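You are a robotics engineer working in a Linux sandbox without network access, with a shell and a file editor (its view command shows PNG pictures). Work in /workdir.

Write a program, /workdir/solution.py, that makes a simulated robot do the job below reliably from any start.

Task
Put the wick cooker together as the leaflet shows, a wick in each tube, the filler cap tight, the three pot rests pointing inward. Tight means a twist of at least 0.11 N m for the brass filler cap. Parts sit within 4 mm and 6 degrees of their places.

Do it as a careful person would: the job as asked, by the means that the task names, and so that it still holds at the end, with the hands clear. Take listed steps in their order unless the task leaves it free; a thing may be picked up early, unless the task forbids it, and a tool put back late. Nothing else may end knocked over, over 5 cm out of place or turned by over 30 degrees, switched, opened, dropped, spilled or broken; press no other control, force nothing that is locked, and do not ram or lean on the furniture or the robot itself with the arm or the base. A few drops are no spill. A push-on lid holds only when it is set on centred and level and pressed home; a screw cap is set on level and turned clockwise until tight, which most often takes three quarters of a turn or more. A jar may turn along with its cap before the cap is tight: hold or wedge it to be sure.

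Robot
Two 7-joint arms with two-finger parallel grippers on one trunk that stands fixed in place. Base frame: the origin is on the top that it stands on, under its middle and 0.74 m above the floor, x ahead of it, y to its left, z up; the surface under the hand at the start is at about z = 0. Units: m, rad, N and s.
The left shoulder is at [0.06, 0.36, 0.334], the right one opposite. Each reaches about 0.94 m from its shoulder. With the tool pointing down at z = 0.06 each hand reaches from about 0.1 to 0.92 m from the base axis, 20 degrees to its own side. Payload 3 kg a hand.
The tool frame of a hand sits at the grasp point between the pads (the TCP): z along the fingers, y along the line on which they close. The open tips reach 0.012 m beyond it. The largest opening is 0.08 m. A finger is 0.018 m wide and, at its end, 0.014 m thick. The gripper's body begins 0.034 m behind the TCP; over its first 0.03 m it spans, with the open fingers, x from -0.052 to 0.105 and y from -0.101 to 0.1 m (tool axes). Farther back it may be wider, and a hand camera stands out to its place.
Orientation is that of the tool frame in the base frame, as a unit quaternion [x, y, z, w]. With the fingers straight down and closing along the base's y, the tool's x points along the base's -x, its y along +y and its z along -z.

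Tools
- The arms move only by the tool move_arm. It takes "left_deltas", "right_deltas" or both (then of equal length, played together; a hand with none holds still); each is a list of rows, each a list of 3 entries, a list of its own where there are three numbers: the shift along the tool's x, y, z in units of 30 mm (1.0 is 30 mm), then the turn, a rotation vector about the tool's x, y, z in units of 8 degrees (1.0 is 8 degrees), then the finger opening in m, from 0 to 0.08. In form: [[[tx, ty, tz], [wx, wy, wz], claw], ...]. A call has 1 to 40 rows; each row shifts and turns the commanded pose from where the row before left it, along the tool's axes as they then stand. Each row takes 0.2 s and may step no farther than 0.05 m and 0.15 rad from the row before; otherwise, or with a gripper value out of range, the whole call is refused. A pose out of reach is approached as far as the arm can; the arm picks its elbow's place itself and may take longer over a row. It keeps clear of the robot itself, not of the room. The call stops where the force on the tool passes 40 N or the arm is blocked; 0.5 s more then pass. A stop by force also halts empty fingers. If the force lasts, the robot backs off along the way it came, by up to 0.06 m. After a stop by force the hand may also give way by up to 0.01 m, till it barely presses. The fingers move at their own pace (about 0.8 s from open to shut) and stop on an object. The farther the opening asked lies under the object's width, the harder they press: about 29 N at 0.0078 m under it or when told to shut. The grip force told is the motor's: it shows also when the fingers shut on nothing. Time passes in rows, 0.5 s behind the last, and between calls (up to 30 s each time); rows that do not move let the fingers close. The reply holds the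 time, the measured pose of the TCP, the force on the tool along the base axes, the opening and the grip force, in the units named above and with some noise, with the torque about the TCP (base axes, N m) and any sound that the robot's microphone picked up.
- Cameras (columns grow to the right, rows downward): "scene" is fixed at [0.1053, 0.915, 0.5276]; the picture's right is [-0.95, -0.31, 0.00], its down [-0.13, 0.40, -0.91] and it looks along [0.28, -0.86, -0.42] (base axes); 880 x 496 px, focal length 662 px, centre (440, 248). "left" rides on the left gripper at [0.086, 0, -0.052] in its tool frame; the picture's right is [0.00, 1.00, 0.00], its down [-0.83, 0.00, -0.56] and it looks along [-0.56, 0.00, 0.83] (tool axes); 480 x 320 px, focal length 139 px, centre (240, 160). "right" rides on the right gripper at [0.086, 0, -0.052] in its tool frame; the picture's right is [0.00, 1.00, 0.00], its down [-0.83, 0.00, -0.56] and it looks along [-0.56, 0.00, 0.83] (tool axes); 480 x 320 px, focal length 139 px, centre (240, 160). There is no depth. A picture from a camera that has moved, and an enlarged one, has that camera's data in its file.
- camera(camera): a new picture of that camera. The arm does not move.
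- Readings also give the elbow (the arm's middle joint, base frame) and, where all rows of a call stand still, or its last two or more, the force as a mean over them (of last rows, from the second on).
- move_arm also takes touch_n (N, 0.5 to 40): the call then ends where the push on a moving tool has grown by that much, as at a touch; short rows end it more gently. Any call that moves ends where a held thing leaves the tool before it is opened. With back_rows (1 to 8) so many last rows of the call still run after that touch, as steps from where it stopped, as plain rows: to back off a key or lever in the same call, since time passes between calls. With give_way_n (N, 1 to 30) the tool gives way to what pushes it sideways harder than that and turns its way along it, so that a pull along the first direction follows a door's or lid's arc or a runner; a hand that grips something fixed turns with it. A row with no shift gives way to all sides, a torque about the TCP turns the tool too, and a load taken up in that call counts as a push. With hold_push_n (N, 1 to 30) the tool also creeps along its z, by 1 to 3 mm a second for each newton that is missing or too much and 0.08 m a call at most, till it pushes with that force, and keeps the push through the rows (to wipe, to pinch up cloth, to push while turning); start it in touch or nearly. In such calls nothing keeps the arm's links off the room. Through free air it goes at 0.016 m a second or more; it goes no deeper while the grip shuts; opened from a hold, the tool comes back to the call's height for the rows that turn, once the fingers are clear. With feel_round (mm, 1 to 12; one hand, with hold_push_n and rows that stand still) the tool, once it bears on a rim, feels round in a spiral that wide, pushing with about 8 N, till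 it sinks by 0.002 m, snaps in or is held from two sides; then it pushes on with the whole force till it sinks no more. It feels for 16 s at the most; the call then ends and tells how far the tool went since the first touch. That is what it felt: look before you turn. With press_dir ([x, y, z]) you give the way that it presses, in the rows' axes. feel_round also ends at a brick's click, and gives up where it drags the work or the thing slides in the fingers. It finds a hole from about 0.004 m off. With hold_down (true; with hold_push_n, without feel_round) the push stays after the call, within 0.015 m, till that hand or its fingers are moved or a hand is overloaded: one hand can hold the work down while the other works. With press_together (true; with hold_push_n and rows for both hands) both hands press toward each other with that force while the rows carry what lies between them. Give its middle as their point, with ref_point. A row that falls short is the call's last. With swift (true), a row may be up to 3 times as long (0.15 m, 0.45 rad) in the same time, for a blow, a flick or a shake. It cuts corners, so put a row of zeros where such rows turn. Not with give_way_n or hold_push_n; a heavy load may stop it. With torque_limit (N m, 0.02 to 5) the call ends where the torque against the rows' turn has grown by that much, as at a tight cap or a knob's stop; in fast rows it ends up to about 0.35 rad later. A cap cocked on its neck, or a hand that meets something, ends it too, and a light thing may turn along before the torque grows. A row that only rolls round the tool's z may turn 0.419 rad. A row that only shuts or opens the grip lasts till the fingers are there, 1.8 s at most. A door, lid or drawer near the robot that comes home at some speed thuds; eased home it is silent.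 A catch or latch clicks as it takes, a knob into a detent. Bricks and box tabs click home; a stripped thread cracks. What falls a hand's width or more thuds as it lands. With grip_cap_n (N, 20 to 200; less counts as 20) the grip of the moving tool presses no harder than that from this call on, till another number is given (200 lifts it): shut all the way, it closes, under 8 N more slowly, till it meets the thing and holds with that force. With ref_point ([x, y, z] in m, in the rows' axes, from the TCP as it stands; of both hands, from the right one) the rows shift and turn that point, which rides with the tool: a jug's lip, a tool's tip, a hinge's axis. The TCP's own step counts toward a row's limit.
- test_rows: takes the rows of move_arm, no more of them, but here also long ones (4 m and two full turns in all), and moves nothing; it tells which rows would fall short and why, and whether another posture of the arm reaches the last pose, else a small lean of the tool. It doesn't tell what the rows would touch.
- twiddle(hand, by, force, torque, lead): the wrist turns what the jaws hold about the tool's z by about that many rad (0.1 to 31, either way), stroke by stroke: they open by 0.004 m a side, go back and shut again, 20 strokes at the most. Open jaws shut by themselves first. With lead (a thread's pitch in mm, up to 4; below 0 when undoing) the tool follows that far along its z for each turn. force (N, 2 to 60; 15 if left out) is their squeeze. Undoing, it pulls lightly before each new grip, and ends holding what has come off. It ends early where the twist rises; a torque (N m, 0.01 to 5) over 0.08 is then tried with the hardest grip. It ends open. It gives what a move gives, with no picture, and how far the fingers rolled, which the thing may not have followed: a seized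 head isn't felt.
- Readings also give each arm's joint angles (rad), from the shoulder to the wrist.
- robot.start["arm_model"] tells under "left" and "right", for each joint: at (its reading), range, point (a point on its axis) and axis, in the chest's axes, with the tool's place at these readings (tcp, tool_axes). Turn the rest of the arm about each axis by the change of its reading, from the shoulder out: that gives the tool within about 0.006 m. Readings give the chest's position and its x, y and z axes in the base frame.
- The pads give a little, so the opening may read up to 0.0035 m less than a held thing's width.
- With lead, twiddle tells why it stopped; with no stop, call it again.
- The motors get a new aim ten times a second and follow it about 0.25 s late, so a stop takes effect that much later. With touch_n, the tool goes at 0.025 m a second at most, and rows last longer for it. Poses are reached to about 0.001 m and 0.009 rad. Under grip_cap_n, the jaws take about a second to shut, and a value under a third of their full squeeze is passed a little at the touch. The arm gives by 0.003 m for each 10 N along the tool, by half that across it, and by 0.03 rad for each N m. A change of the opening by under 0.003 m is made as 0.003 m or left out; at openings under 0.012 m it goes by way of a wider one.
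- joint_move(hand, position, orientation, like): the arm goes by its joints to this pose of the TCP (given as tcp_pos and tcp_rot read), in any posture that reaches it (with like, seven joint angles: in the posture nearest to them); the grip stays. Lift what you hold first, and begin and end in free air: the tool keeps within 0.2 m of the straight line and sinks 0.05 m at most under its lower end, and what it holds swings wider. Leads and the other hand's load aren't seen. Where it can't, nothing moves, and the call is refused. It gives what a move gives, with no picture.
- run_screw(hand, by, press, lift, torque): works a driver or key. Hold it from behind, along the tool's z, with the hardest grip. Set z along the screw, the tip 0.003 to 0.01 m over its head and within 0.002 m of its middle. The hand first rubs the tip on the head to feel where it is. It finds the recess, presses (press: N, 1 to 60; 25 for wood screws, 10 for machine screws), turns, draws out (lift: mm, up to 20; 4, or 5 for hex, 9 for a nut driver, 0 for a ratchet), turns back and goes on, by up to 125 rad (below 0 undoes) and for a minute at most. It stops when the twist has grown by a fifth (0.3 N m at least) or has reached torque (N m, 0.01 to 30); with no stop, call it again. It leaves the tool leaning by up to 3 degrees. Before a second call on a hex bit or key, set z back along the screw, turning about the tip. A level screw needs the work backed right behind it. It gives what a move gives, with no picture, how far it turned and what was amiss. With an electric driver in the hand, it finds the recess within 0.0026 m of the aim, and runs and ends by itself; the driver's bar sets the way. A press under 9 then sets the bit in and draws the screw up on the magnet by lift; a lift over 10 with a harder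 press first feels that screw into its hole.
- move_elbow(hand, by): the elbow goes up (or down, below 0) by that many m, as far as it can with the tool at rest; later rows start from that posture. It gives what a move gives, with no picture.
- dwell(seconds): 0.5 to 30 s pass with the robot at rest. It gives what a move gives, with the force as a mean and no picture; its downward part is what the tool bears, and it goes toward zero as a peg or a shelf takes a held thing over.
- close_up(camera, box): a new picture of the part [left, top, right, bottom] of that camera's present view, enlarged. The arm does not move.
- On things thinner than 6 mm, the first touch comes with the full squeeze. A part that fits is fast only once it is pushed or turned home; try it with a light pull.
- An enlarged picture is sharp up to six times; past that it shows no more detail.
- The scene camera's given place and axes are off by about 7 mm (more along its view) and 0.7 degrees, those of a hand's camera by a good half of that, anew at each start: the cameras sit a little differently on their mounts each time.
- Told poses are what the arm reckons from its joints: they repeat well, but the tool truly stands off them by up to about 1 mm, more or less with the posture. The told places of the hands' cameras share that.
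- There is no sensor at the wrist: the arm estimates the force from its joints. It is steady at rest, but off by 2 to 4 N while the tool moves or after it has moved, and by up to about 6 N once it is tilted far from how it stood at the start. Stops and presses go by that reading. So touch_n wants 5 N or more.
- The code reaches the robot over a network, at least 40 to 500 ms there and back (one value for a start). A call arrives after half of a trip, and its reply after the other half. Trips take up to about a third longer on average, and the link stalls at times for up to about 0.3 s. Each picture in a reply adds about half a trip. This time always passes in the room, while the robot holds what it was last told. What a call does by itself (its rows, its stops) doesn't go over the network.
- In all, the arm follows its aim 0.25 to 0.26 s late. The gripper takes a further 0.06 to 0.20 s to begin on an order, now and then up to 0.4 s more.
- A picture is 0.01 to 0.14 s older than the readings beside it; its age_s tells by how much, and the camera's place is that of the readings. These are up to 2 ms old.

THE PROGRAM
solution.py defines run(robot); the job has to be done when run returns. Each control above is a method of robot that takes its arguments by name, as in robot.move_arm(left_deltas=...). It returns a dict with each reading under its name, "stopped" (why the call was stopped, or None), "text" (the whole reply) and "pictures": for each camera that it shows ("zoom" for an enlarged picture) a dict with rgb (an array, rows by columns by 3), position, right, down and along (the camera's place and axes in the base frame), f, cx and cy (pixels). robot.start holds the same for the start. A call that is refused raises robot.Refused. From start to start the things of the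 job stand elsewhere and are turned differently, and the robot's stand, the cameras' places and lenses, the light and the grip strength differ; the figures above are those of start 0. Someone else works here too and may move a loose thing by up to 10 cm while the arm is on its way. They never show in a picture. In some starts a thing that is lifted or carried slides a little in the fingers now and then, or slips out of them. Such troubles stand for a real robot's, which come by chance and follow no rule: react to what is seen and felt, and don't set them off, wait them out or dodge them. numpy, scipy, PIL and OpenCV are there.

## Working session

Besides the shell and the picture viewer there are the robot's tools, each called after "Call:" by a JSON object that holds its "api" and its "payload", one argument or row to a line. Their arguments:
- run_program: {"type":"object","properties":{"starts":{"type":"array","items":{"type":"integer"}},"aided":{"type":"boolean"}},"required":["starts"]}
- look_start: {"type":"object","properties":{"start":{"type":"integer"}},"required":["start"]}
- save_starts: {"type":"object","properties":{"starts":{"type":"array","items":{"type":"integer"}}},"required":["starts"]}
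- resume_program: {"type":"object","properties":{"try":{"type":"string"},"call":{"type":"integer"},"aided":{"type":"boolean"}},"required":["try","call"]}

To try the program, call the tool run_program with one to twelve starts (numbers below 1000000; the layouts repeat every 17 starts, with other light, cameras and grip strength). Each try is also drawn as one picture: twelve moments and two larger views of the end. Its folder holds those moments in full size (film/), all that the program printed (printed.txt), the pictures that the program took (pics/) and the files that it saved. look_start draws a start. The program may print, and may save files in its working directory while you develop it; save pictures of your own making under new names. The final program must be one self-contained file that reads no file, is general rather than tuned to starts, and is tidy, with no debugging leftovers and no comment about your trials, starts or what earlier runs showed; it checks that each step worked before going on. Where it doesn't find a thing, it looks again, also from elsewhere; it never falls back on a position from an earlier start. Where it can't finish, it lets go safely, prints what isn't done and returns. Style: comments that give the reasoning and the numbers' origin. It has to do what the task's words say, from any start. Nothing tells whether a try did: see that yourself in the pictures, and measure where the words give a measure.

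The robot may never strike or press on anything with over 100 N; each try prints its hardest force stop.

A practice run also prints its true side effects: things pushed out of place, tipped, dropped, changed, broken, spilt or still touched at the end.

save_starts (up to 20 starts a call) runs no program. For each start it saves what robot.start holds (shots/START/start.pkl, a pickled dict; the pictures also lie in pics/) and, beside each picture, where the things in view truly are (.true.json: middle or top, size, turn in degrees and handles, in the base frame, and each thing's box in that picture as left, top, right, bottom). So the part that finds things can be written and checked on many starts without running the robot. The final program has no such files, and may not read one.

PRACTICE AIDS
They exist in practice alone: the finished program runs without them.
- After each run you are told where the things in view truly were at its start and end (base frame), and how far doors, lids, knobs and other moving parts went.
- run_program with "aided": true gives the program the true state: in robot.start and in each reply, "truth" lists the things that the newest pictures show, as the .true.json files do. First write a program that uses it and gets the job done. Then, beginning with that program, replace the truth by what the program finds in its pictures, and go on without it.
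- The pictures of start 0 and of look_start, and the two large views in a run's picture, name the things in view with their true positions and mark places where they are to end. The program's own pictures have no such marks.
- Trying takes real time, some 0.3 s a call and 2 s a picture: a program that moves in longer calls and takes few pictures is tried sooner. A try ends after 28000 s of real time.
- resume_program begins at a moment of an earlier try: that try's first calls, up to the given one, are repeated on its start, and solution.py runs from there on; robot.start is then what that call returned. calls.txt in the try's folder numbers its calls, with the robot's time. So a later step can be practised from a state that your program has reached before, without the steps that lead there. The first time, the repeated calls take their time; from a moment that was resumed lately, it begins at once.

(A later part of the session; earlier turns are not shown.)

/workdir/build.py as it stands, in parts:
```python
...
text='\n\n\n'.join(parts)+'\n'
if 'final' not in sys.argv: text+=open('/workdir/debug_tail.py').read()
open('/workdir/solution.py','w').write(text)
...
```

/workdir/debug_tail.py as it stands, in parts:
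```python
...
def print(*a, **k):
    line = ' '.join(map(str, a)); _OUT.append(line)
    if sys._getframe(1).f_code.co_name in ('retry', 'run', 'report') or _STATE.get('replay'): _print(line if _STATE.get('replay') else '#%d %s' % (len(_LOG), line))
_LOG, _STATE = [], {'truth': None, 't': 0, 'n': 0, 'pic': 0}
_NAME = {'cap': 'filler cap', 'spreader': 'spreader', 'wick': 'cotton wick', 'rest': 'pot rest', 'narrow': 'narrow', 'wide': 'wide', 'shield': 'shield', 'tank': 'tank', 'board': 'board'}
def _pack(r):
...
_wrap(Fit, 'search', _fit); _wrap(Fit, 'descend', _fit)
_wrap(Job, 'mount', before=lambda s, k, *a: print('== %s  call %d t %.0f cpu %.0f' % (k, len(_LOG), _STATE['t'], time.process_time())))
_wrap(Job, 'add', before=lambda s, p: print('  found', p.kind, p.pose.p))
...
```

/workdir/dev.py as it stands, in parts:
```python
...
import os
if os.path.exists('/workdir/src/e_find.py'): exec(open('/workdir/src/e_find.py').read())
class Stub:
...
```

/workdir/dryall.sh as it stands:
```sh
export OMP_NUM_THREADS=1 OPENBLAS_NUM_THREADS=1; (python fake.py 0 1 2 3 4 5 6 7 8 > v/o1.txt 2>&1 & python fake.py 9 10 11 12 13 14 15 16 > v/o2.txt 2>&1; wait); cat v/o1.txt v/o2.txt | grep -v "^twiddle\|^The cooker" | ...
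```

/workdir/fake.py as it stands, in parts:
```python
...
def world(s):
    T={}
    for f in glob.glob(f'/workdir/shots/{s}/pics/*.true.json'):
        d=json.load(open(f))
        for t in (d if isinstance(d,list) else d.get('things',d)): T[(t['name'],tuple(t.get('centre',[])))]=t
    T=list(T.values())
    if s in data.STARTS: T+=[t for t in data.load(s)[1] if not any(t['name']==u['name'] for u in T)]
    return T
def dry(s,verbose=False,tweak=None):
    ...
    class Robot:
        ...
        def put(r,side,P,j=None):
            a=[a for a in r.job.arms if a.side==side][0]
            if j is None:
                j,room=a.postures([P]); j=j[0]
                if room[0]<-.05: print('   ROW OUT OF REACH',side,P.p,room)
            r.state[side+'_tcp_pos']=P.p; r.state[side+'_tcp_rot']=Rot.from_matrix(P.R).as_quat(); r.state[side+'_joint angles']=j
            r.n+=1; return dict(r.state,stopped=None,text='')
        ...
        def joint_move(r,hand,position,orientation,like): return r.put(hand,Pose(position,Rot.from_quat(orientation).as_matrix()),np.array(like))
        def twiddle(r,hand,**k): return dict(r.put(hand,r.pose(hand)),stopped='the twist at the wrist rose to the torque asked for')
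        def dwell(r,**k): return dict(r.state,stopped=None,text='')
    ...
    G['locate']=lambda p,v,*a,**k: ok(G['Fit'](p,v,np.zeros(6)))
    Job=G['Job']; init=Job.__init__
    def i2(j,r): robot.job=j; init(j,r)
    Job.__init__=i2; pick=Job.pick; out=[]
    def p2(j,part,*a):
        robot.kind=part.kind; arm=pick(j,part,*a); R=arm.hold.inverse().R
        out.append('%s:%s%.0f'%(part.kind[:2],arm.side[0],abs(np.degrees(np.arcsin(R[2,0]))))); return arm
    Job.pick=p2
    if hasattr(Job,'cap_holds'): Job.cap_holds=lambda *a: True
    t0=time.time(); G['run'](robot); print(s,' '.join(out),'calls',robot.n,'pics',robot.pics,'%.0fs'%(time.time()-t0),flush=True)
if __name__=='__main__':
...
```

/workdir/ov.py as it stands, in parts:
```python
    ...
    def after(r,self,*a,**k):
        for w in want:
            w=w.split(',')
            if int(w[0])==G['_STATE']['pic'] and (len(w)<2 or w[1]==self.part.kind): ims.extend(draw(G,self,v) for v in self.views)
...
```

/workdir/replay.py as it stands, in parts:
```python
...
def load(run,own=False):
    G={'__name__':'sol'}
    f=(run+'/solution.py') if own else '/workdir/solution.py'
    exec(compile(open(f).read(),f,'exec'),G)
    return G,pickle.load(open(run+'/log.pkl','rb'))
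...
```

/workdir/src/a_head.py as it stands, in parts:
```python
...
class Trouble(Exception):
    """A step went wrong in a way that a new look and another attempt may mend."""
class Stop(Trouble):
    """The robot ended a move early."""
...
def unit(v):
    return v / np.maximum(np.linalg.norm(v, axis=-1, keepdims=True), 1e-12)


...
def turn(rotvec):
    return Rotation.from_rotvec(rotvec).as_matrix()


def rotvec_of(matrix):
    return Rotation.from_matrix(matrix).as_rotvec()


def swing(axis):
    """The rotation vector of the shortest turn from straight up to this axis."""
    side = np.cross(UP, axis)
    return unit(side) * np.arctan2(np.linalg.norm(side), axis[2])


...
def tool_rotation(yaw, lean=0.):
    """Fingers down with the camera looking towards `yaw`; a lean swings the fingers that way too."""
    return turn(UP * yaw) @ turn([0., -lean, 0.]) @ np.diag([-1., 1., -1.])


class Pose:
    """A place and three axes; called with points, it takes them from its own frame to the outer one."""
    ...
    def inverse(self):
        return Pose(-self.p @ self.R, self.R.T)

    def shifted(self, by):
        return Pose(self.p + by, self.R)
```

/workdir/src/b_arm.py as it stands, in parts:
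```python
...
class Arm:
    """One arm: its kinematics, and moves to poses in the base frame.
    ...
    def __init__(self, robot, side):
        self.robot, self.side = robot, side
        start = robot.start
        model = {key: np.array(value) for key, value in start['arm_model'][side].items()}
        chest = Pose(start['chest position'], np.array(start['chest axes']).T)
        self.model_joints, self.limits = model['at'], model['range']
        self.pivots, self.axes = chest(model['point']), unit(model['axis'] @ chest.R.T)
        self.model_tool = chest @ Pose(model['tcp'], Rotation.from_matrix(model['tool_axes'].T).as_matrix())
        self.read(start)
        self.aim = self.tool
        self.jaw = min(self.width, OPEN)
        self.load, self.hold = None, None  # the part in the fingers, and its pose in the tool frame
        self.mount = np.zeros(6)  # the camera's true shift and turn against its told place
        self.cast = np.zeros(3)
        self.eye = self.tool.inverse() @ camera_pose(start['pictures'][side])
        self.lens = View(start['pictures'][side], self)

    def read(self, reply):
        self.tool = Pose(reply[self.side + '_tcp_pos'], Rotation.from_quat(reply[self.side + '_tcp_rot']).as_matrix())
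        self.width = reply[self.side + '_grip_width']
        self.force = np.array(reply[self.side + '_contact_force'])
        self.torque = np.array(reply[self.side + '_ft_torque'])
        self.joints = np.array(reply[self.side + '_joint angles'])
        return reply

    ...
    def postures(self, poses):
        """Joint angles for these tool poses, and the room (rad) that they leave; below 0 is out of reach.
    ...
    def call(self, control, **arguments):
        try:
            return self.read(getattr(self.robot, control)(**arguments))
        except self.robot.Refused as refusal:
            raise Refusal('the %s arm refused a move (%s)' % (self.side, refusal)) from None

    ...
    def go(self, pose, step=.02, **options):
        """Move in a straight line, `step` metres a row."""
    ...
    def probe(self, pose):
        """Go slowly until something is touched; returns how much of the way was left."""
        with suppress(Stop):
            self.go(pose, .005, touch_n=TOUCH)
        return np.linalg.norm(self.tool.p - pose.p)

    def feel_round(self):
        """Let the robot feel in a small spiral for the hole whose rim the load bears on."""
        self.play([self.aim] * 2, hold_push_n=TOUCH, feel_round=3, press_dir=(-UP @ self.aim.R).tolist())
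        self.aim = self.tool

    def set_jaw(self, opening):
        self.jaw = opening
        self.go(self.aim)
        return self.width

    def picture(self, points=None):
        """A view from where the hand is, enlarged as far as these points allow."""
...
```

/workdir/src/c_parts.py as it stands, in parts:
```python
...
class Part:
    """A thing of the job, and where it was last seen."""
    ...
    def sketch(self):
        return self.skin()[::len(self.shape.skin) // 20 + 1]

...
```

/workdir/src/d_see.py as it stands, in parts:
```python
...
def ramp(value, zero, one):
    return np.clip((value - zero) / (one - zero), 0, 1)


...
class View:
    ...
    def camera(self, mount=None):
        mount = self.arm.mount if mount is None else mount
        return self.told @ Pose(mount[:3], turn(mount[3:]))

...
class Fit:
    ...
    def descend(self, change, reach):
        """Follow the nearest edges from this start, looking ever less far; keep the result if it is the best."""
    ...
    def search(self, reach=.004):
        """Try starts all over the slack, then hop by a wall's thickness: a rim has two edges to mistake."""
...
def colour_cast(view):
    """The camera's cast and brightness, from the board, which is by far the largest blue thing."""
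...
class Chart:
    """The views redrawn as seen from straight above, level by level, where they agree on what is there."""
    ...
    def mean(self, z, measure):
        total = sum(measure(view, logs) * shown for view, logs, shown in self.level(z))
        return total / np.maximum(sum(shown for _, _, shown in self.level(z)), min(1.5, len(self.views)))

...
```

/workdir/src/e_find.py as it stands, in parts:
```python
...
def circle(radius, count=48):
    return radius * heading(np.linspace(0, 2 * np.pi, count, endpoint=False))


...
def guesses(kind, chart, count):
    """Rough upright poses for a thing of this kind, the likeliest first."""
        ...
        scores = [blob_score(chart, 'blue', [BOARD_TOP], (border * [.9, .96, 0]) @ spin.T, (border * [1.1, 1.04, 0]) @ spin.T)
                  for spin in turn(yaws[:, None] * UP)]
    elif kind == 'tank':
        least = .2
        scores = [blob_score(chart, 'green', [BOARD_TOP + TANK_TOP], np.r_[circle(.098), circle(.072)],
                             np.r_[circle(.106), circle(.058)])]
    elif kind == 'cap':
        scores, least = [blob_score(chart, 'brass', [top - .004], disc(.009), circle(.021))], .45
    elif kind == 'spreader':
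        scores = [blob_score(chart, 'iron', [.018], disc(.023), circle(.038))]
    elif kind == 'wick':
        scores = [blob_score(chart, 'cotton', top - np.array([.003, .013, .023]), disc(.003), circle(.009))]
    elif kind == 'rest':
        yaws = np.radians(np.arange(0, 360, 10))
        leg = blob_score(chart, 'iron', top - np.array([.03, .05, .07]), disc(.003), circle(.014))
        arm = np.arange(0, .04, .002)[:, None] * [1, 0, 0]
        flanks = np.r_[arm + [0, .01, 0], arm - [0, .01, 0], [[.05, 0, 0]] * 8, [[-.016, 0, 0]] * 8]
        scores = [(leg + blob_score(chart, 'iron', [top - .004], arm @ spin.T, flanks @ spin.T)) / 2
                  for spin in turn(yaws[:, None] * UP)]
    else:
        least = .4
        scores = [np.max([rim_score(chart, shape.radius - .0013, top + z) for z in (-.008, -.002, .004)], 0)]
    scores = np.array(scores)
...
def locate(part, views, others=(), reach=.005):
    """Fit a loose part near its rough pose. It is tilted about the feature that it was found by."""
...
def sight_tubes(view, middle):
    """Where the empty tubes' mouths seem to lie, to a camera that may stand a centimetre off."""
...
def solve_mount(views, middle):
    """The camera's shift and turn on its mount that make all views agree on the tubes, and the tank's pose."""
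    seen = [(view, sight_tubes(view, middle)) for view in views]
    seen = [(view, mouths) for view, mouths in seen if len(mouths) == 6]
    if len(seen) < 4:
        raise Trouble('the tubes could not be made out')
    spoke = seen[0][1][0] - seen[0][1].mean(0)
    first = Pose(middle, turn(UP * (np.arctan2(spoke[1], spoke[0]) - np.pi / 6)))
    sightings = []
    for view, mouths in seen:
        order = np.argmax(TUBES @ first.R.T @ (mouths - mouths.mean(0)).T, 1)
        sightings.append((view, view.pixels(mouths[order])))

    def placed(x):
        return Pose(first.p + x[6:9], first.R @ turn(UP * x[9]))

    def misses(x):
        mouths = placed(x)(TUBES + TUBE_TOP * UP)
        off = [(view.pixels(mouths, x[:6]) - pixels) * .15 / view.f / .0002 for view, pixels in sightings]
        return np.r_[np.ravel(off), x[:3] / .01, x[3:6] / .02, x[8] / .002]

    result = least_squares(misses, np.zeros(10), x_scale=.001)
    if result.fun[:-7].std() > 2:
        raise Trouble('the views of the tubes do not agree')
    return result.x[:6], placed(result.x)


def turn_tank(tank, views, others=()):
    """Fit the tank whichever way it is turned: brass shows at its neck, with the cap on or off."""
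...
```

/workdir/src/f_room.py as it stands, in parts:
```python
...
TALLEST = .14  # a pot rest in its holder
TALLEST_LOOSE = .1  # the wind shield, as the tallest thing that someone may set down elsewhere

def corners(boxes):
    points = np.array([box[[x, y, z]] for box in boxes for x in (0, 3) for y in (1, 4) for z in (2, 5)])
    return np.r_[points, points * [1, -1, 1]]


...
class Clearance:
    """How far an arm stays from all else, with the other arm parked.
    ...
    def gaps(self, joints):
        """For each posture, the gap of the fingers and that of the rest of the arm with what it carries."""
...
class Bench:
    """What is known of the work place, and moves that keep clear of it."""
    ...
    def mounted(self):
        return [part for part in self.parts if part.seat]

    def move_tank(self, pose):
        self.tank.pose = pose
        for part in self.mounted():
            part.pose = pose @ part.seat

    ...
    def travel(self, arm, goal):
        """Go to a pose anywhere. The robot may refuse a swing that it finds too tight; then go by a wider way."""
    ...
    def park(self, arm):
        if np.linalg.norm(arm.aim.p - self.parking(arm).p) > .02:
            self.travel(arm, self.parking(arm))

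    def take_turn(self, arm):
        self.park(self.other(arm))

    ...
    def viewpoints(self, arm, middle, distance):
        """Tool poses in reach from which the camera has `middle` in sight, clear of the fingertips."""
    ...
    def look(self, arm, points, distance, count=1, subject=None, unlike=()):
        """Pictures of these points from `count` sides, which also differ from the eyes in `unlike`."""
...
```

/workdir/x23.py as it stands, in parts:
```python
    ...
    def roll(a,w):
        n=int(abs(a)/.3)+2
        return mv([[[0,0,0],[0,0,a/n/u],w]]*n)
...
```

```bash
cd /workdir && cat > src/g_job.py <<'E'
# ----------------------------------------------------------------------------------------------
# The job
# ----------------------------------------------------------------------------------------------
Handling = namedtuple('Handling', 'name depth wall width opening release entry drop')
# depth: how far the fingertips reach down over the part. wall: the radius at which a part too wide
# for the jaws is pinched by its wall. width: what the jaws then read. opening, release: the jaws before
# and after. entry: the height over its seat at which the part first meets something. drop: the height
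# at which it is let go; the shield's is what keeps the inner finger above the wide sleeve's rim.
HANDLING = {
    'cap': Handling('filler cap', .011, 0, .0259, .042, .04, .009, 0),
    'wick': Handling('wick', .02, 0, .0089, .024, .018, .043, .001),
    'narrow': Handling('narrow sleeve', .021, 0, .0573, .076, .066, .066, .001),
    'wide': Handling('wide sleeve', .016, .0484, .003, .02, .008, .085, .001),
    'shield': Handling('wind shield', .0105, .0652, .003, .02, .008, .095, .014),
    'spreader': Handling('flame spreader', .012, 0, .0138, .03, .026, .008, .001),
    'rest': Handling('pot rest', .02, 0, .0052, .025, .016, .03, .001),
}
CAP_LOOSE, CAP_TIGHT = .061, .058  # the height of the cap's foot over the tank's
CAP_TORQUE = .2  # N m: well over the .11 that is asked for, and short of the .3 that turns the tank
SEEN = .5  # the least share of an outline that counts as seeing the thing


class Step:
    """A step of the leaflet: a kind of part and its seat in the tank's frame."""

    def __init__(self, kind, seat):
        self.kind, self.seat, self.how = kind, seat, HANDLING[kind]
        self.part, self.done = None, False  # the part that has been set there; whether it was seen to be right


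def leaflet_steps():
    return ([Step('cap', Pose(NECK + CAP_LOOSE * UP))]
            + [Step('wick', Pose(tube + PLATE_TOP * UP)) for tube in TUBES]
            + [Step('narrow', Pose(PLATE_TOP * UP)), Step('wide', Pose(PLATE_TOP * UP)),
               Step('shield', Pose(TANK_TOP * UP)),
               Step('spreader', Pose((PLATE_TOP + .0845 - .008) * UP))]  # its spigot dips 8 mm into the narrow sleeve
            + [Step('rest', socket.shifted(TANK_TOP * UP)) for socket in SOCKETS])


def spins(kind):
    """The turns about its axis that make no difference to a part."""
    return [Pose(R=turn(UP * angle)) for angle in np.radians(np.arange(0, 360, 360 if kind == 'rest' else 15))]


def grips(kind):
    """Ways to hold a part, as the tool's lean and its pose in the part's frame."""
    how = HANDLING[kind]
    for lean in np.radians([0, 12, -12, 24, -24, 36, -36, 48, -48]):
        # The middle of the pads, such that a fingertip's lowest corner is at the wanted depth.
        pads = (SHAPES[kind].height - how.depth + .007 * np.cos(lean) + .009 * abs(np.sin(lean))) * UP
        for yaw in (0, np.pi) if how.wall or kind == 'rest' else (0,):
            R = tool_rotation(yaw, lean)
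            yield lean, Pose(pads + [0, how.wall, 0] - .005 * R[:, 2], R)


def around(pose, radius, low, high):
    """Points that frame a picture of something round."""
    return pose(np.r_[circle(radius, 12) + low * UP, circle(radius, 12) + high * UP])


def framing(part, margin=.012):
    return around(part.pose, part.shape.radius + margin, -margin / 2, part.shape.height + margin / 2)


def retry(times, action, *arguments):
    for attempt in range(times):
        try:
            return action(*arguments)
        except Trouble as trouble:
            if attempt == times - 1:
                raise
            print('Trying again: %s.' % trouble)


class Job:
    def __init__(self, robot):
        self.arms = [Arm(robot, side) for side in ('right', 'left')]
        self.bench = Bench(self.arms)
        self.steps = leaflet_steps()
        self.lost = {}  # for each kind, where a part of it was last lost from sight

    # Getting to know the place ----------------------------------------------------------------
    def get_ready(self):
        for arm in self.arms:
            arm.go(arm.aim.shifted(max(.34 - arm.aim.p[2], 0) * UP))
        self.find_board()
        for arm in self.arms:
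            retry(4, self.calibrate, arm)
        retry(3, self.find_tank)
        for patch in self.patches():
            if any(self.missing(kind) for kind in HANDLING):
                self.scan(patch)
        if not self.missing('rest'):
            self.bench.floor = TALLEST_LOOSE

    def find_board(self):
        bench, views = self.bench, []
        for x, lean in ((.42, -.4), (.5, -.6), (.36, -.1), (.46, -.2)):
            for arm in self.arms:
                with suppress(Trouble):
                    bench.travel(arm, Pose([x, .75 * arm.pivots[0][1], .34], tool_rotation(0, lean)))
                    view = arm.picture()
                    arm.cast = colour_cast(view)
                    views.append(view)
            if len({view.arm for view in views}) == 2:
                chart = Chart(views, [.35, 0], [.4, .8], .004)
                board, tank = next(guesses('board', chart, 1), None), next(guesses('tank', chart, 1), None)
                if board and tank:
                    bench.board, bench.tank = Fit(board, views, [.01, .01, 0, 0, 0, .03]).search(.01).pose(), tank
                    return
        raise Trouble('the board with the tank was not found')

    def calibrate(self, arm):
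        """A camera sits up to a centimetre off its told place; the tank's tubes serve to measure that."""
        tank = self.bench.tank
        views = self.bench.look(arm, framing(tank, .03), .22)
        mouths = sight_tubes(views[0], tank.pose.p) if views else []
        if len(mouths) < 6:
            self.guess_tank(arm)
            raise Trouble('the tubes could not be made out')
        tank.pose = Pose(np.r_[mouths.mean(0)[:2], BOARD_TOP])
        views = self.bench.look(arm, around(tank.pose, .06, TUBE_TOP, TUBE_TOP), .15, 5)
        arm.mount, tank.pose = solve_mount(views, tank.pose.p)

    def guess_tank(self, arm):
        tank = self.bench.tank
        views = self.bench.look(arm, framing(tank, .11), .3, 2)
        guess = next(guesses('tank', Chart(views, tank.pose.p, .25), 1), None) if views else None
        if not guess:
            raise Trouble('the tank was not found')
        self.bench.move_tank(Pose(guess.pose.p, tank.pose.R))

    def find_tank(self):
        """Find the tank and the way it is turned afresh, with a free hand."""
        bench = self.bench
        arm = min(self.arms, key=lambda arm: (bool(arm.load), np.linalg.norm(arm.tool.p - bench.tank.pose.p)))
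        views = bench.look(arm, framing(bench.tank), .22, 3)
        guess = next(guesses('tank', Chart(views, bench.tank.pose.p, .14), 1), None) if views else None
        fit = guess and turn_tank(guess, views, bench.mounted())
        if not fit or fit.support < SEEN:
            self.guess_tank(arm)
            raise Trouble('the tank could not be made out')
        bench.move_tank(fit.pose())

    def see_tank(self, view):
        """Measure the tank in a new view: it stands loose, and any touch may have shifted it."""
        bench = self.bench
        fit = Fit(bench.tank, [view], [.002, .002, .0002, 0, 0, .01], others=bench.things()).search(.002)
        if fit.support < SEEN:
            retry(3, self.find_tank)
            raise Trouble('the tank was not where it had been')
        bench.move_tank(fit.pose())

    def missing(self, kind):
        return sum(step.kind == kind for step in self.steps) - sum(part.kind == kind for part in self.bench.parts)

    def patches(self):
        """Places to look at: the board's halves first, then its parts and surroundings more closely."""
        spots = [(-.03, -.24), (-.03, .25), (.03, -.22), (0, .2), (0, .42), (0, -.42), (0, 0)]
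        return [self.bench.board([x, y, 0]) for x, y in spots + [(-.2, y) for y in (-.2, .2, 0, -.42, .42)]]

    def scan(self, middle, radius=.22):
        """Look over a patch of the bench for whatever is still missing."""
        bench = self.bench
        arm = max(self.arms, key=lambda arm: (not arm.load, len(bench.viewpoints(arm, middle, .33)[0])))
        views = bench.look(arm, around(Pose(middle), radius, 0, .06), .33, 3)
        if len(views) < 2:
            return
        chart = Chart(views, middle, radius + .08)
        for kind in filter(self.missing, HANDLING):
            for guess in guesses(kind, chart, 12):
                taken = any(np.linalg.norm((guess.pose.p - thing.pose.p)[:2]) < (.1 if thing is bench.tank else .02)
                            for thing in bench.things())
                if self.missing(kind) and not taken:
                    fit = locate(guess, views, bench.things())
                    if fit.support > (.65 if kind == 'rest' else SEEN):  # a rest's leg matches any upright edge
                        self.add(Part(kind, fit.pose()))

    def add(self, part):
        self.bench.parts.append(part)
        if part.kind in ('wick', 'rest'):  # their holders stay behind
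            self.bench.holders = np.r_[self.bench.holders, around(Pose(part.pose.p), .011, .015, .028)]

    def forget(self, part):
        self.bench.parts.remove(part)
        self.lost[part.kind] = part.pose.p * [1, 1, 0]

    def choose(self, step):
        """The loose part that is nearest to the seat. One that was lost from sight is searched for first."""
        bench, kind = self.bench, step.kind
        spot = self.lost.pop(kind, None)
        if spot is not None:
            self.scan(spot, .15)
        for patch in sorted(self.patches(), key=lambda patch: 0 if spot is None else np.linalg.norm(patch - spot)):
            if not any(part.kind == kind and not part.seat for part in bench.parts):
                self.scan(patch, .18)
        loose = [part for part in bench.parts if part.kind == kind and not part.seat]
        if not loose:
            raise Trouble('no %s was found' % step.how.name)
        return min(loose, key=lambda part: np.linalg.norm(part.pose.p - bench.tank.pose(step.seat.p)))

    # Planning ---------------------------------------------------------------------------------
    def easiest(self, arm, part, poses, opening, approach, sight):
        """Of these tool poses at a part, the one with the most room and the best view, and its cost."""
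        bench, clearance = self.bench, Clearance(self.bench, arm, opening, part)
        joints, room = arm.postures(poses + [pose.shifted(approach) for pose in poses])
        joints, room = joints.reshape(2, -1, 7), room.reshape(2, -1).min(0)
        # Cloths lie beyond the board's ends, so the hand had better stay low over the board only.
        hull = np.array([bench.board.inverse()(pose(corners(np.r_[BODY, clearance.fingers]))) for pose in poses])
        overhang = np.max(ramp(np.abs(hull[..., 1]), BOARD_HALF[1], .46) * ramp(hull[..., 2], .13, 0), 1)
        hidden = bench.hidden(sight, [pose(arm.eye.p) for pose in poses], part)
        costs = np.where(room > .05, .1 / np.maximum(room, .05) + 2 * overhang + 2 * hidden, np.inf)
        best, least = None, np.inf
        for index in np.argsort(costs):
            if costs[index] < least:
                fingers, body = clearance.gaps(joints[:, index]).min(0)
                cost = costs[index] + 2 * np.exp(-fingers / .002) + 3 * np.exp(-body / .008)
                if fingers > -.001 and body > .002 and cost < least:
                    best, least = poses[index], cost
        return best, least

    def at_part(self, arm, part, grip):
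        poses = [part.pose @ spin @ grip for spin in spins(part.kind)]
        return self.easiest(arm, part, poses, HANDLING[part.kind].opening, .04 * part.pose.R[:, 2], part.sketch())

    def at_seat(self, arm, step, grip):
        how = step.how
        placed = Part(step.kind, self.bench.tank.pose @ step.seat.shifted(how.drop * UP))
        poses = [placed.pose @ spin @ grip for spin in spins(step.kind)]
        mouth = around(placed.pose, .004, how.entry + .002, how.entry + .002)
        return self.easiest(arm, placed, poses, how.release, (self.clear_height(step) + .005) * UP, mouth)

    def clear_height(self, step):
        """How high over its seat a part passes over all that is on the tank."""
        tops = [part.seat.p[2] + part.shape.height for part in self.bench.mounted()]
        return max(tops + [TUBE_TOP]) + .012 - step.seat.p[2]

    def plan(self, part, step, arms):
        """The arm and the grip that suit both the part's place and its seat, and the tool's pose at the part."""
        best, least = None, np.inf
        for lean, grip in grips(part.kind):
            for arm in arms:
                cost = 2.5 * abs(lean) + 1.5 * np.linalg.norm((part.pose.p - arm.pivots[0])[:2])
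                if cost < least:
                    pose, at_part = self.at_part(arm, part, grip)
                    cost += at_part
                if cost < least:
                    cost += self.at_seat(arm, step, grip)[1]
                if cost < least:
                    best, least = (arm, pose), cost
        if not best:
            raise Trouble('the %s cannot be reached' % step.how.name)
        return best

    # Handling ---------------------------------------------------------------------------------
    def confirm(self, part, views):
        """Measure a loose part again. If the newest view does not bear it out, it has been moved."""
        things, before = self.bench.things(), part.pose
        fit = locate(part, views, things, .003)
        part.pose = fit.pose()
        if part.kind != 'rest':  # keep the grip's side, whatever turn about its axis the fit gave the part
            part.pose = Pose(part.pose.p, part.pose.R @ turn(-swing(before.R.T @ part.pose.R[:, 2])) @ part.pose.R.T
                             @ before.R @ turn(swing(before.R.T @ part.pose.R[:, 2])))
            part.pose = Pose(part.pose.p, before.R @ turn(swing(before.R.T @ fit.pose().R[:, 2])))
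        newest = Fit(part, views[-1:], [.001] * 3 + [.02] * 3, others=things).descend(np.zeros(6), .0015)
        if min(fit.support, newest.support) < SEEN:
            self.forget(part)
            raise Trouble('the %s is not where it was' % HANDLING[part.kind].name)

    def pick(self, part, step):
        bench, how = self.bench, step.how
        arm, grasp = self.plan(part, step, self.arms)
        views = bench.look(arm, framing(part), .13 + part.shape.radius, 1, part, [grasp(arm.eye.p)])
        if views:
            self.confirm(part, views)
            arm, grasp = self.plan(part, step, [arm])
        grip = part.pose.inverse() @ grasp
        above = (how.depth + .015) * part.pose.R[:, 2]
        arm.set_jaw(how.opening)
        bench.travel(arm, grasp.shifted(above))
        views.append(arm.picture(framing(part)))
        self.confirm(part, views)
        grasp = part.pose @ grip
        arm.go(grasp.shifted(above))
        try:
            if arm.probe(grasp) > .003:
                self.forget(part)
                raise Trouble('the fingers met something on the way to the %s' % how.name)
            self.confirm(part, views + [arm.picture(framing(part))])
            if abs(arm.set_jaw(0) - how.width) > .0016:
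                self.forget(part)
                raise Trouble('the jaws read %.4f m on the %s' % (arm.width, how.name))
        except Trouble:
            arm.set_jaw(how.opening)
            arm.go(arm.aim.shifted(above), .01)
            raise
        arm.load, arm.hold = part, self.centred(arm.tool.inverse() @ part.pose, grip.inverse())
        arm.source = grasp
        arm.go(arm.aim.shifted(.04 * UP), .008)
        return arm

    @staticmethod
    def centred(hold, planned):
        """Closing pads move a part to the middle between them and set it square to their faces."""
        anchor = planned.inverse().p
        spin = rotvec_of(hold.R @ planned.R.T)[1]
        R = turn([0, spin, 0]) @ planned.R
        return Pose(hold(anchor) * [1, 0, 1] - R @ anchor, R)

    def check_load(self, arm):
        part = arm.load
        if abs(arm.width - HANDLING[part.kind].width) > .002:
            part.pose, arm.load = arm.tool @ arm.hold, None
            self.forget(part)
            raise Trouble('the %s slipped out of the fingers' % HANDLING[part.kind].name)

    def measure_over_seat(self, arm, seat):
        """See how the part now sits in the fingers and where the tank is, both with the same camera."""
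        bench, part = self.bench, arm.load
        self.check_load(arm)
        part.pose = arm.tool @ arm.hold
        # Between the pads a part can sag or swing, but it hardly moves sideways.
        jaws = arm.tool.R[:, 1]
        level = unit(np.cross(jaws, UP))
        frame = Pose(arm.tool.p, np.c_[level, jaws, np.cross(level, jaws)])
        view = arm.picture(framing(part, .008))
        fit = Fit(part, [view], [.0003, .0003, .003, .015, .06, .02], frame, bench.things()).search(.003)
        if fit.support < SEEN:
            raise Trouble('the %s cannot be made out in the fingers' % HANDLING[part.kind].name)
        arm.hold = arm.tool.inverse() @ fit.pose()
        radius = .07 if part.shape.radius < .02 else .11
        self.see_tank(arm.picture(around(bench.tank.pose @ Pose(seat.p * [1, 1, 0]), radius, TANK_TOP, TUBE_TOP)))

    def place(self, arm, step):
        bench, part, how = self.bench, arm.load, step.how
        bench.take_turn(arm)
        pose, _ = self.at_seat(arm, step, arm.hold.inverse())
        if not pose:
            raise Trouble('the seat of the %s cannot be reached' % how.name)
        seat = Pose(step.seat.p, (bench.tank.pose.inverse() @ pose @ arm.hold).R)

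        def over_seat(height):
            return bench.tank.pose @ seat.shifted(height * UP) @ arm.hold.inverse()

        def line_up(height):
            for _ in range(3):
                self.measure_over_seat(arm, seat)
                mend = arm.aim.inverse() @ over_seat(height)
                arm.go(over_seat(height), .005)
                if np.linalg.norm(mend.p) < .003 and np.linalg.norm(rotvec_of(mend.R)) < .03:
                    return

        high, low = self.clear_height(step), how.entry + .01
        bench.travel(arm, over_seat(high))
        line_up(high)
        if high > low + .03:
            arm.go(over_seat(low), .005, touch_n=10.)
            line_up(low)
        short = arm.probe(over_seat(how.drop))
        self.check_load(arm)
        if short > .003 and part.shape.height < .08 or short > .003 and step.kind == 'rest':
            arm.feel_round()
            short = arm.probe(arm.aim.shifted((over_seat(how.drop).p - arm.aim.p) * UP))
            self.check_load(arm)
        if short > .003:
            arm.go(arm.aim.shifted((over_seat(low).p - arm.aim.p) * UP), .008)
            raise Trouble('the %s stopped %.0f mm short of its seat' % (how.name, 1000 * short))
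        arm.set_jaw(how.release)
        arm.load, step.part, part.seat, part.pose = None, part, seat, bench.tank.pose @ seat
        arm.go(arm.aim.shifted((how.depth + .025) * UP), .008)

    def sits_right(self, part, views):
        """The task allows 4 mm and 6 degrees; a little of that is kept for the error of the measurement."""
        fit = Fit(part, views, [.001, .001, .003, .03, .03, .03], others=self.bench.things()).search(.003)
        off = part.pose.inverse() @ fit.pose()
        middle = part.shape.height / 2 * UP
        return fit.support > SEEN and np.linalg.norm(off(middle) - middle) < .0035 and off.R[2, 2] > np.cos(np.radians(5.5))

    def check_seated(self, step, arm):
        """Look from where the hand is, and in doubt from elsewhere. A part that sits wrong counts as loose."""
        bench, part = self.bench, step.part
        if self.sits_right(part, [arm.picture(framing(part))]):
            return
        retry(3, self.find_tank)
        views = bench.look(arm, framing(part, .025), .14 + part.shape.radius, 3, part)
        if not self.sits_right(part, views):
            step.part, step.done, part.seat = None, False, None
            self.confirm(part, views)
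            raise Trouble('the %s does not sit in its place' % step.how.name)

    def plan_strokes(self, cap):
        """The arm, the grip on the cap and the widest stroke for which the turning hand clears everything."""
        # The palm sweeps over the tubes, so the cap is taken near its top.
        grips = [Pose((cap.shape.height + .004) * UP, tool_rotation(yaw)) for yaw in -np.radians(np.arange(0, 360, 10))]
        options = []
        for arm in self.arms:
            joints, room = arm.postures([cap.pose @ grip.shifted((CAP_TIGHT - CAP_LOOSE) * UP) for grip in grips])
            free = (room > .1) & (Clearance(self.bench, arm, .042, cap).gaps(joints).min(1) > .001)
            free &= np.abs(joints[:, 6] - arm.limits[6].mean()) < 2  # near the wrist's limits twiddle takes other ways
            for first in range(len(grips)):
                # 10 degrees are kept before a stroke, and 30 behind it for twiddle's trial of the torque.
                stroke = min(np.radians(10 * (np.argmin(np.roll(free, 1 - first)) - 5)), 2)
                merit = stroke + min(room[first], .4) - .1 * abs(joints[first, 6] - .3)
                options.append((merit, stroke, arm, grips[first]))
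        _, stroke, arm, grip = max(options, key=lambda option: option[0])
        if stroke < .15:
            raise Trouble('there is no room to turn the filler cap')
        return arm, grip, stroke

    def tighten(self, cap):
        """Turn the cap till the torque has been reached twice running, and see that it has sunk home."""
        bench = self.bench
        arm, grip, stroke = self.plan_strokes(cap)
        bench.take_turn(arm)
        arm.set_jaw(HANDLING['cap'].opening)
        bench.travel(arm, cap.pose @ grip.shifted(.03 * UP))
        self.see_tank(arm.picture(framing(bench.tank)))
        arm.go(cap.pose @ grip.shifted(.03 * UP))
        if arm.probe(cap.pose @ grip) > .003:
            raise Trouble('the fingers met something on the way to the filler cap')
        turned = proofs = 0
        while proofs < 2 and turned < 20:  # the thread has two turns
            sunk = min(turned / (4 * np.pi), 1) * (CAP_LOOSE - CAP_TIGHT)
            arm.go(cap.pose @ grip.shifted(-sunk * UP))
            rolled, tight = arm.twiddle(stroke, CAP_TORQUE)
            turned, proofs = turned + rolled, proofs + 1 if tight else 0
        arm.go(arm.aim.shifted(.04 * UP), .008)
        cap.seat = Pose(NECK + CAP_TIGHT * UP, cap.seat.R)
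        bench.move_tank(bench.tank.pose)
        views = bench.look(arm, framing(cap, .05), .16, 2, cap)
        self.see_tank(views[-1])
        fit = Fit(cap, views, [.0005, .0005, .002, .02, .02, 0], others=bench.things()).search(.003)
        if proofs < 2 or fit.support < SEEN or fit.change[2] > (CAP_LOOSE - CAP_TIGHT) / 2:
            raise Trouble('the filler cap is not screwed home')

    def mount(self, step):
        """Do a step, from wherever the last attempt left off."""
        arm = next((arm for arm in self.arms if arm.load), None)
        if arm:
            arm.go(arm.aim)
            self.check_load(arm)
        if not step.part:
            arm = arm or self.pick(self.choose(step), step)
            self.place(arm, step)
            self.check_seated(step, arm)
        if step.kind == 'cap':
            self.tighten(step.part)
        step.done = True


def run(robot):
    job = Job(robot)
    try:
        job.get_ready()
        for step in job.steps:
            retry(6, job.mount, step)
        print('The cooker is put together.')
    except Trouble as trouble:
        print('Not done: %s.' % trouble)
    for arm in job.arms:
        with suppress(Trouble):
            job.bench.park(arm)
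E
python - <<'E'
p='/workdir/src/g_job.py'; s=open(p).read()
a=s.index("            part.pose = Pose(part.pose.p, part.pose.R @ turn(-swing"); b=s.index("            part.pose = Pose(part.pose.p, before.R @ turn(swing(before.R.T @ fit")
s=s[:a]+s[b:]
open(p,'w').write(s)
p='/workdir/src/b_arm.py'; s=open(p).read()
s=s.replace('''    def set_jaw(self''','''    def twiddle(self, angle, torque):
        """Turn a screw cap on by one stroke; returns how far the fingers rolled and whether the torque was reached."""
        reply = self.call('twiddle', hand=self.side, by=float(angle), force=15, torque=torque, lead=1.5)
        self.aim = self.tool
        if reply['stopped'] and 'twist' not in reply['stopped']:
            raise Stop('the %s arm stopped (%s)' % (self.side, reply['stopped']))
        return reply['fingers rolled'], bool(reply['stopped'])

    def set_jaw(self''')
s=s.replace('''        self.mount = np.zeros(6)''','''        self.source = None  # the tool's pose when it took that part
        self.mount = np.zeros(6)''')
open(p,'w').write(s)
p='/workdir/src/e_find.py'; s=open(p).read()
s=s.replace("        yaws = np.radians(np.arange(0, 360, 10))\n","        yaws, least = np.radians(np.arange(0, 360, 10)), .35\n")
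open(p,'w').write(s)
p='/workdir/debug_tail.py'; s=open(p).read()
s=s.replace("print('== %s  call %d t %.0f cpu %.0f' % (k,","print('== %s  call %d t %.0f cpu %.0f' % (k.kind,")
open(p,'w').write(s)
p='/workdir/fake.py'; s=open(p).read()
s=s.replace("return dict(r.put(hand,r.pose(hand)),stopped='the twist at the wrist rose to the torque asked for')","return dict(r.put(hand,r.pose(hand)),stopped='the twist at the wrist rose to the torque asked for',**{'fingers rolled':1.})")
s=s.replace("    if hasattr(Job,'cap_holds'): Job.cap_holds=lambda *a: True\n","""    ps=Job.plan_strokes
    def ps2(j,c):
        r=ps(j,c); out.append('tw:%s%.1f'%(r[0].side[0],r[2])); return r
    Job.plan_strokes=ps2
""")
open(p,'w').write(s)
E
python - <<'E'
import pickle
L=pickle.load(open('/workdir/runs/020_start2/log.pkl','rb')); print({k:v for k,v in L[118][2].items() if not k.startswith(('left','right','text'))})
E
time sh dryall.sh
```

```text
{'stopped': 'the twist at the wrist rose to the torque asked for', 'time_s': 231.3, 'chest position': [-0.0001, 0.0001, 0.334], 'chest axes': [[1.0, 0.0, 0.0], [0.0, 1.0, 0.0], [0.0, 0.0, 1.0]], 'fingers rolled': 12.444, 'strokes': 6, 'truth': [{'name': 'green fuel tank', 'centre': [0.361, -0.032, 0.062], 'size': [0.212, 0.212, 0.108], 'yaw': -90.0, 'tilt': 0, 'foot_top_z': [0.008, 0.116]}, {'name': 'cotton wick', 'centre': [0.252, -0.202, 0.041], 'size': [0.009, 0.009, 0.066], 'yaw': -90.0, 'tilt': 0, 'foot_top_z': [0.008, 0.074]}, {'name': 'cotton wick', 'centre': [0.252, -0.25, 0.041], 'size': [0.009, 0.009, 0.066], 'yaw': -90.0, 'tilt': 0, 'foot_top_z': [0.008, 0.074]}, {'name': 'cotton wick', 'centre': [0.252, -0.298, 0.041], 'size': [0.009, 0.009, 0.066], 'yaw': -90.0, 'tilt': 0, 'foot_top_z': [0.008, 0.074]}, {'name': 'cotton wick', 'centre':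 [0.302, -0.202, 0.041], 'size': [0.009, 0.009, 0.066], 'yaw': -90.0, 'tilt': 0, 'foot_top_z': [0.008, 0.074]}, {'name': 'cotton wick', 'centre': [0.302, -0.25, 0.041], 'size': [0.009, 0.009, 0.066], 'yaw': -90.0, 'tilt': 0, 'foot_top_z': [0.008, 0.074]}, {'name': 'cotton wick', 'centre': [0.302, -0.298, 0.041], 'size': [0.009, 0.009, 0.066], 'yaw': -90.0, 'tilt': 0, 'foot_top_z': [0.008, 0.074]}, {'name': 'narrow burner sleeve', 'centre': [0.309, 0.22, 0.051], 'size': [0.058, 0.058, 0.085], 'yaw': -39.0, 'tilt': 0, 'foot_top_z': [0.008, 0.093]}, {'name': 'wide burner sleeve', 'centre': [0.165, 0.082, 0.047], 'size': [0.099, 0.099, 0.085], 'yaw': 161.0, 'tilt': 5, 'foot_top_z': [-0.001, 0.094]}, {'name': 'wind shield', 'centre': [0.432, 0.178, 0.054], 'size': [0.133, 0.133, 0.092], 'yaw': -90.0, 'tilt': 0, 'foot_top_z': [0.008, 0.1]}, {'name': 'flame spreader', 'centre': [0.259, -0.357, 0.021], 'size': [0.06, 0.06, 0.026], 'yaw': -131.0, 'tilt': 0, 'foot_top_z': [0.008, 0.034]}, {'name': 'iron pot rest', 'centre': [0.438, -0.197, 0.072], 'size': [0.046, 0.005, 0.128], 'yaw': 0.0, 'tilt': 2, 'foot_top_z': [0.007, 0.136]}, {'name': 'iron pot rest', 'centre': [0.438, -0.247, 0.072], 'size': [0.046, 0.005, 0.128], 'yaw': 0.0, 'tilt': 2, 'foot_top_z': [0.007, 0.136]}, {'name': 'iron pot rest', 'centre': [0.438, -0.295, 0.072], 'size': [0.046, 0.005, 0.128], 'yaw': 0.0, 'tilt': 3, 'foot_top_z': [0.007, 0.136]}, {'name': 'brass filler cap', 'centre': [0.274, -0.031, 0.074], 'size': [0.027, 0.027, 0.016], 'yaw': 89.0, 'tilt': 0, 'foot_top_z': [0.066, 0.082]}, {'name': 'blue work board', 'centre': [0.362, -0.032, 0.018], 'size': [0.72, 0.3, 0.036], 'yaw': -90.0, 'tilt': 0, 'foot_top_z': [0.0, 0.036]}], 'pictures': {}}
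0 ca:r12 tw:r0.9 wi:l0 wi:l0 wi:l0 wi:l0 wi:l12 wi:l12 na:r12 wi:r0 sh:l0 sp:l0 re:r0 re:r0 re:l12 calls 277 pics 118 27s
1 ca:r12 tw:l0.5 wi:l0 wi:l0 wi:l0 wi:l0 wi:l0 wi:l0 na:r12 wi:r24 sh:l0 sp:l0 re:r0 re:r0 re:r0 calls 279 pics 117 25s
2 ca:r12 tw:l0.9 wi:l0 wi:l0 wi:l0 wi:l0 wi:l0 wi:l0 na:r0 wi:r0 sh:l0 sp:l12 re:r0 re:l0 re:l0 calls 292 pics 118 23s
Trying again: there is no clear way for the right arm.
Not done: there is no clear way for the right arm.
3 ca:r12 tw:l0.7 wi:l0 wi:l0 wi:l0 wi:l0 wi:l0 wi:l0 na:r36 calls 179 pics 73 15s
Not done: the board with the tank was not found.
4  calls 7 pics 4 1s
5 ca:r24 tw:l0.9 wi:l0 wi:l0 wi:l0 wi:l0 wi:l0 wi:l0 na:r12 wi:r0 sh:l0 sp:l0 re:r0 re:r0 re:r0 calls 280 pics 118 24s
6 ca:r0 tw:l0.7 wi:l0 wi:l0 wi:l0 wi:l0 wi:l0 wi:l0 na:r12 wi:r36 sh:l0 sp:l0 re:r0 re:r0 re:l0 calls 285 pics 118 24s
7 ca:r36 tw:r0.7 wi:l0 wi:l0 wi:l0 wi:l0 wi:l0 wi:l0 na:r0 wi:r0 sh:l0 sp:l12 re:r12 re:l0 re:r0 calls 293 pics 118 25s
8 ca:r24 tw:l0.7 wi:l0 wi:l0 wi:l0 wi:l0 wi:l0 wi:l0 na:r0 wi:r0 sh:l0 sp:l0 re:r0 re:r0 re:l0 calls 284 pics 118 26s
9 ca:r12 tw:l0.5 wi:l0 wi:l0 wi:l0 wi:l0 wi:l0 wi:l0 na:r0 wi:r0 sh:l0 sp:l0 re:r0 re:l0 re:l0 calls 283 pics 118 25s
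Trying again: there is no clear way for the right arm.
Not done: there is no clear way for the right arm.
10 ca:r24 tw:l0.7 wi:l0 wi:l0 wi:l0 wi:l0 wi:l0 wi:l0 na:r12 wi:r24 calls 200 pics 79 21s
11 ca:r12 tw:l0.5 wi:l0 wi:l0 wi:l0 wi:l0 wi:l0 wi:l0 na:r12 wi:r0 sh:l0 sp:r12 re:r0 re:l0 re:l0 calls 348 pics 151 26s
Trying again: the narrow sleeve cannot be reached.
Not done: the narrow sleeve cannot be reached.
12 ca:l12 tw:l0.3 wi:l0 wi:l0 wi:l0 wi:l12 wi:l0 wi:l12 calls 160 pics 69 18s
13 ca:r12 tw:l0.7 wi:l0 wi:l0 wi:l0 wi:l0 wi:l0 wi:l0 na:r12 wi:r12 sh:l0 sp:l0 re:r0 re:r0 re:l0 calls 283 pics 118 26s
Trying again: the narrow sleeve cannot be reached.
Not done: the narrow sleeve cannot be reached.
14 ca:r0 tw:l1.0 wi:l0 wi:l0 wi:l0 wi:l0 wi:l0 wi:l0 calls 164 pics 70 19s
Not done: the board with the tank was not found.
15  calls 7 pics 4 1s
16 ca:l0 tw:l0.9 wi:l0 wi:l0 wi:l0 wi:l0 wi:l0 wi:l0 na:r0 wi:r0 sh:l12 sp:r12 re:r0 re:r0 re:l0 calls 285 pics 118 27s
real	3m10.914s
user	5m50.998s
sys	0m0.379s
```

```bash
cd /workdir && cat t7.py; python - <<'E'
import sys; sys.path.insert(0,'/workdir')
import fake,numpy as np,pickle
for s in range(17):
    T=fake.world(s); st=pickle.load(open(f'/workdir/shots/{s}/start.pkl','rb'))
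    print(s,st['right_tcp_pos'],st['left_tcp_pos'],[(t['name'][:2]+t['name'][-3:],t['centre'][:2],t['tilt']) for t in T if any(k in t['name'] for k in ('sleeve','shield','spreader','cap'))])
print(st['arm_model']['right'])
E
grep -h REFUSED runs/0*/debug.txt | sort | uniq -c; cat t12.py
```

```text
import fake,numpy as np,sys
np.set_printoptions(suppress=True,linewidth=200,precision=3)
def tweak(G,board,parts):
    B=G['Bench']; route=B.route; UP=G['UP']
    def r(b,arm,goal):
        try: return route(b,arm,goal)
        except G['Trouble']:
            print(arm.side,'from',arm.aim.p,arm.joints,'to',goal.p,'load',arm.load and arm.load.kind,sys._getframe(2).f_code.co_name)
            for h in np.arange(.1,.47,.08):
                stops=[p.shifted(max(h-p.p[2],0)*UP) for p in (arm.aim,goal)]; j,room=arm.postures(stops)
                print('%.2f'%h,room,j[1],b.gaps(arm,np.linspace(*j,14),arm.jaw,carrying=bool(arm.load)).min(1))
            sys.exit()
    B.route=r
fake.dry(int(sys.argv[1]),tweak=tweak)
0 [0.6085, -0.3092, 0.3429] [0.636, 0.1736, 0.3741] [('naeve', [0.311, 0.404], 0), ('wieve', [0.281, 0.271], 0), ('wield', [0.432, 0.278], 0), ('flder', [0.257, -0.258], 0), ('brcap', [0.443, -0.26], 0)]
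1 [0.5178, -0.3384, 0.377] [0.5457, 0.1223, 0.303] [('naeve', [0.258, 0.358], 0), ('wieve', [0.094, 0.127], 0), ('wield', [0.432, 0.228], 0), ('flder', [0.342, -0.304], 0), ('brcap', [0.407, -0.347], 33)]
2 [0.4271, -0.3703, 0.2902] [0.5706, 0.0592, 0.3159] [('naeve', [0.309, 0.22], 0), ('wieve', [0.166, 0.082], 5), ('wield', [0.432, 0.178], 0), ('flder', [0.259, -0.357], 0), ('brcap', [0.464, -0.364], 0)]
3 [0.5885, -0.365, 0.3076] [0.6026, 0.1351, 0.3419] [('naeve', [0.204, 0.378], 10), ('wieve', [0.144, 0.202], 0), ('wield', [0.38, 0.293], 0), ('flder', [0.291, -0.339], 0), ('brcap', [0.459, -0.325], 0)]
4 [0.6945, -0.3603, 0.2405] [0.6124, 0.1446, 0.3551] [('naeve', [0.304, 0.39], 16), ('wieve', [0.184, 0.265], 6), ('wield', [0.432, 0.228], 0), ('flder', [0.281, -0.334], 0), ('brcap', [0.361, -0.303], 0)]
5 [0.4546, -0.2999, 0.3072] [0.5035, 0.1311, 0.3582] [('naeve', [0.244, 0.348], 0), ('wieve', [0.272, 0.213], 0), ('wield', [0.443, 0.261], 0), ('flder', [0.3, -0.313], 0), ('brcap', [0.522, -0.31], 23)]
6 [0.4966, -0.2585, 0.272] [0.586, 0.0902, 0.3047] [('naeve', [0.218, 0.314], 0), ('wieve', [0.069, 0.141], 0), ('wield', [0.414, 0.319], 0), ('flder', [0.342, -0.304], 0), ('brcap', [0.45, -0.336], 0)]
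7 [0.5714, -0.3706, 0.2853] [0.5313, 0.1624, 0.3073] [('naeve', [0.305, 0.336], 0), ('wieve', [0.18, 0.219], 7), ('wield', [0.426, 0.303], 0), ('flder', [0.288, -0.348], 16), ('brcap', [0.478, -0.275], 0)]
8 [0.5467, -0.3721, 0.3764] [0.5484, 0.0809, 0.3675] [('naeve', [0.325, 0.364], 0), ('wieve', [0.226, 0.201], 0), ('wield', [0.432, 0.228], 0), ('flder', [0.266, -0.335], 0), ('brcap', [0.479, -0.282], 0)]
9 [0.5337, -0.387, 0.3069] [0.639, 0.1373, 0.2957] [('naeve', [0.303, 0.321], 0), ('wieve', [0.224, 0.303], 0), ('wield', [0.432, 0.228], 0), ('flder', [0.306, -0.311], 0), ('brcap', [0.484, -0.311], 0)]
10 [0.4457, -0.3122, 0.3402] [0.589, 0.136, 0.3635] [('naeve', [0.232, 0.338], 0), ('wield', [0.413, 0.272], 0), ('flder', [0.262, -0.354], 14), ('brcap', [0.514, -0.338], 26), ('wieve', [0.096, 0.124], 0)]
11 [0.4682, -0.2583, 0.2892] [0.6475, 0.1268, 0.2871] [('naeve', [0.238, 0.364], 0), ('wield', [0.419, 0.324], 0), ('flder', [0.497, -0.309], 0), ('brcap', [0.414, -0.314], 0), ('wieve', [0.272, 0.213], 0)]
12 [0.434, -0.3536, 0.3356] [0.6151, 0.0437, 0.3163] [('naeve', [0.194, 0.398], 12), ('wieve', [0.178, 0.254], 0), ('wield', [0.368, 0.234], 0), ('flder', [0.289, -0.3], 0), ('brcap', [0.393, -0.322], 0)]
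13 [0.4482, -0.287, 0.3209] [0.5356, 0.0841, 0.3588] [('naeve', [0.256, 0.366], 0), ('wieve', [0.129, 0.132], 0), ('wield', [0.432, 0.228], 0), ('flder', [0.282, -0.334], 0), ('brcap', [0.482, -0.314], 0)]
14 [0.4698, -0.3758, 0.3644] [0.5531, 0.0944, 0.3725] [('naeve', [0.096, 0.218], 0), ('wieve', [0.238, 0.209], 0), ('wield', [0.432, 0.228], 0), ('flder', [0.357, -0.311], 0), ('brcap', [0.461, -0.339], 0)]
15 [0.3801, -0.5592, 0.2993] [0.4844, -0.0296, 0.3082] [('naeve', [0.324, 0.197], 12), ('wield', [0.432, 0.028], 0), ('flder', [0.342, -0.504], 0), ('brcap', [0.262, -0.551], 24), ('wieve', [0.159, 0.152], 0)]
16 [0.4764, -0.2926, 0.2704] [0.6363, 0.1246, 0.2742] [('naeve', [0.274, 0.188], 0), ('wieve', [0.135, 0.126], 0), ('wield', [0.401, 0.351], 0), ('flder', [0.421, -0.313], 0), ('brcap', [0.277, -0.335], 0)]
{'at': [0.08936, -0.29915, 0.07156, 2.56528, 0.02234, 0.87441, 0.13718], 'range': [[-2.86234, 2.86234], [-1.72788, 1.72788], [-2.86234, 2.86234], [0.10472, 3.03687], [-2.86234, 2.86234], [-0.57596, 3.12414], [-3.64774, 2.07694]], 'point': [[0.06, -0.36, 0.0], [0.06, -0.36, 0.0], [-0.0328, -0.3683, 0.302], [0.045, -0.3554, 0.3263], [0.3889, -0.3046, 0.1434], [0.3889, -0.3046, 0.1434], [0.4761, -0.2924, 0.0364]], 'axis': [[0.0, 0.0, 1.0], [-0.0893, 0.996, 0.0], [-0.2935, -0.0263, 0.9556], [-0.1571, 0.9874, -0.0211], [0.76, 0.1072, -0.641], [-0.1429, 0.9897, -0.0039], [0.001, -0.0037, -1.0]], 'slides': [False, False, False, False, False, False, False], 'tcp': [0.4762, -0.2928, -0.0636], 'tool_axes': [[-1.0, -0.0061, -0.001], [-0.0061, 1.0, -0.0038], [0.001, -0.0037, -1.0]]}
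     13    REFUSED joint_move it found no way there; nothing moved
import pickle,numpy as np,sys,glob
from scipy.spatial.transform import Rotation as Ro
np.set_printoptions(suppress=True,linewidth=220,precision=3)
for run in sys.argv[1:]:
  L=pickle.load(open(run+'/log.pkl','rb')); last=L[0][2]; seen=set()
  for i,(n,k,r) in enumerate(L):
    if isinstance(r,str):
        side=k['hand']; key=tuple(np.round(k['position'],2))
        if key in seen: continue
        seen.add(key)
        print(run[-10:],i,side,'from',last[side+'_tcp_pos'],np.array(last[side+'_joint angles']),'\n      to',np.round(k['position'],3),np.round(k['like'],2),'z',Ro.from_quat(k['orientation']).as_matrix()[:,2],'x',Ro.from_quat(k['orientation']).as_matrix()[:,0],r)
    elif 'left_tcp_pos' in r:
        last=r
        if n=='twiddle': print(run[-10:],i,'twiddle',r[k['hand']+'_tcp_pos'],r[k['hand']+'_grip_width'],r['time_s'])
```

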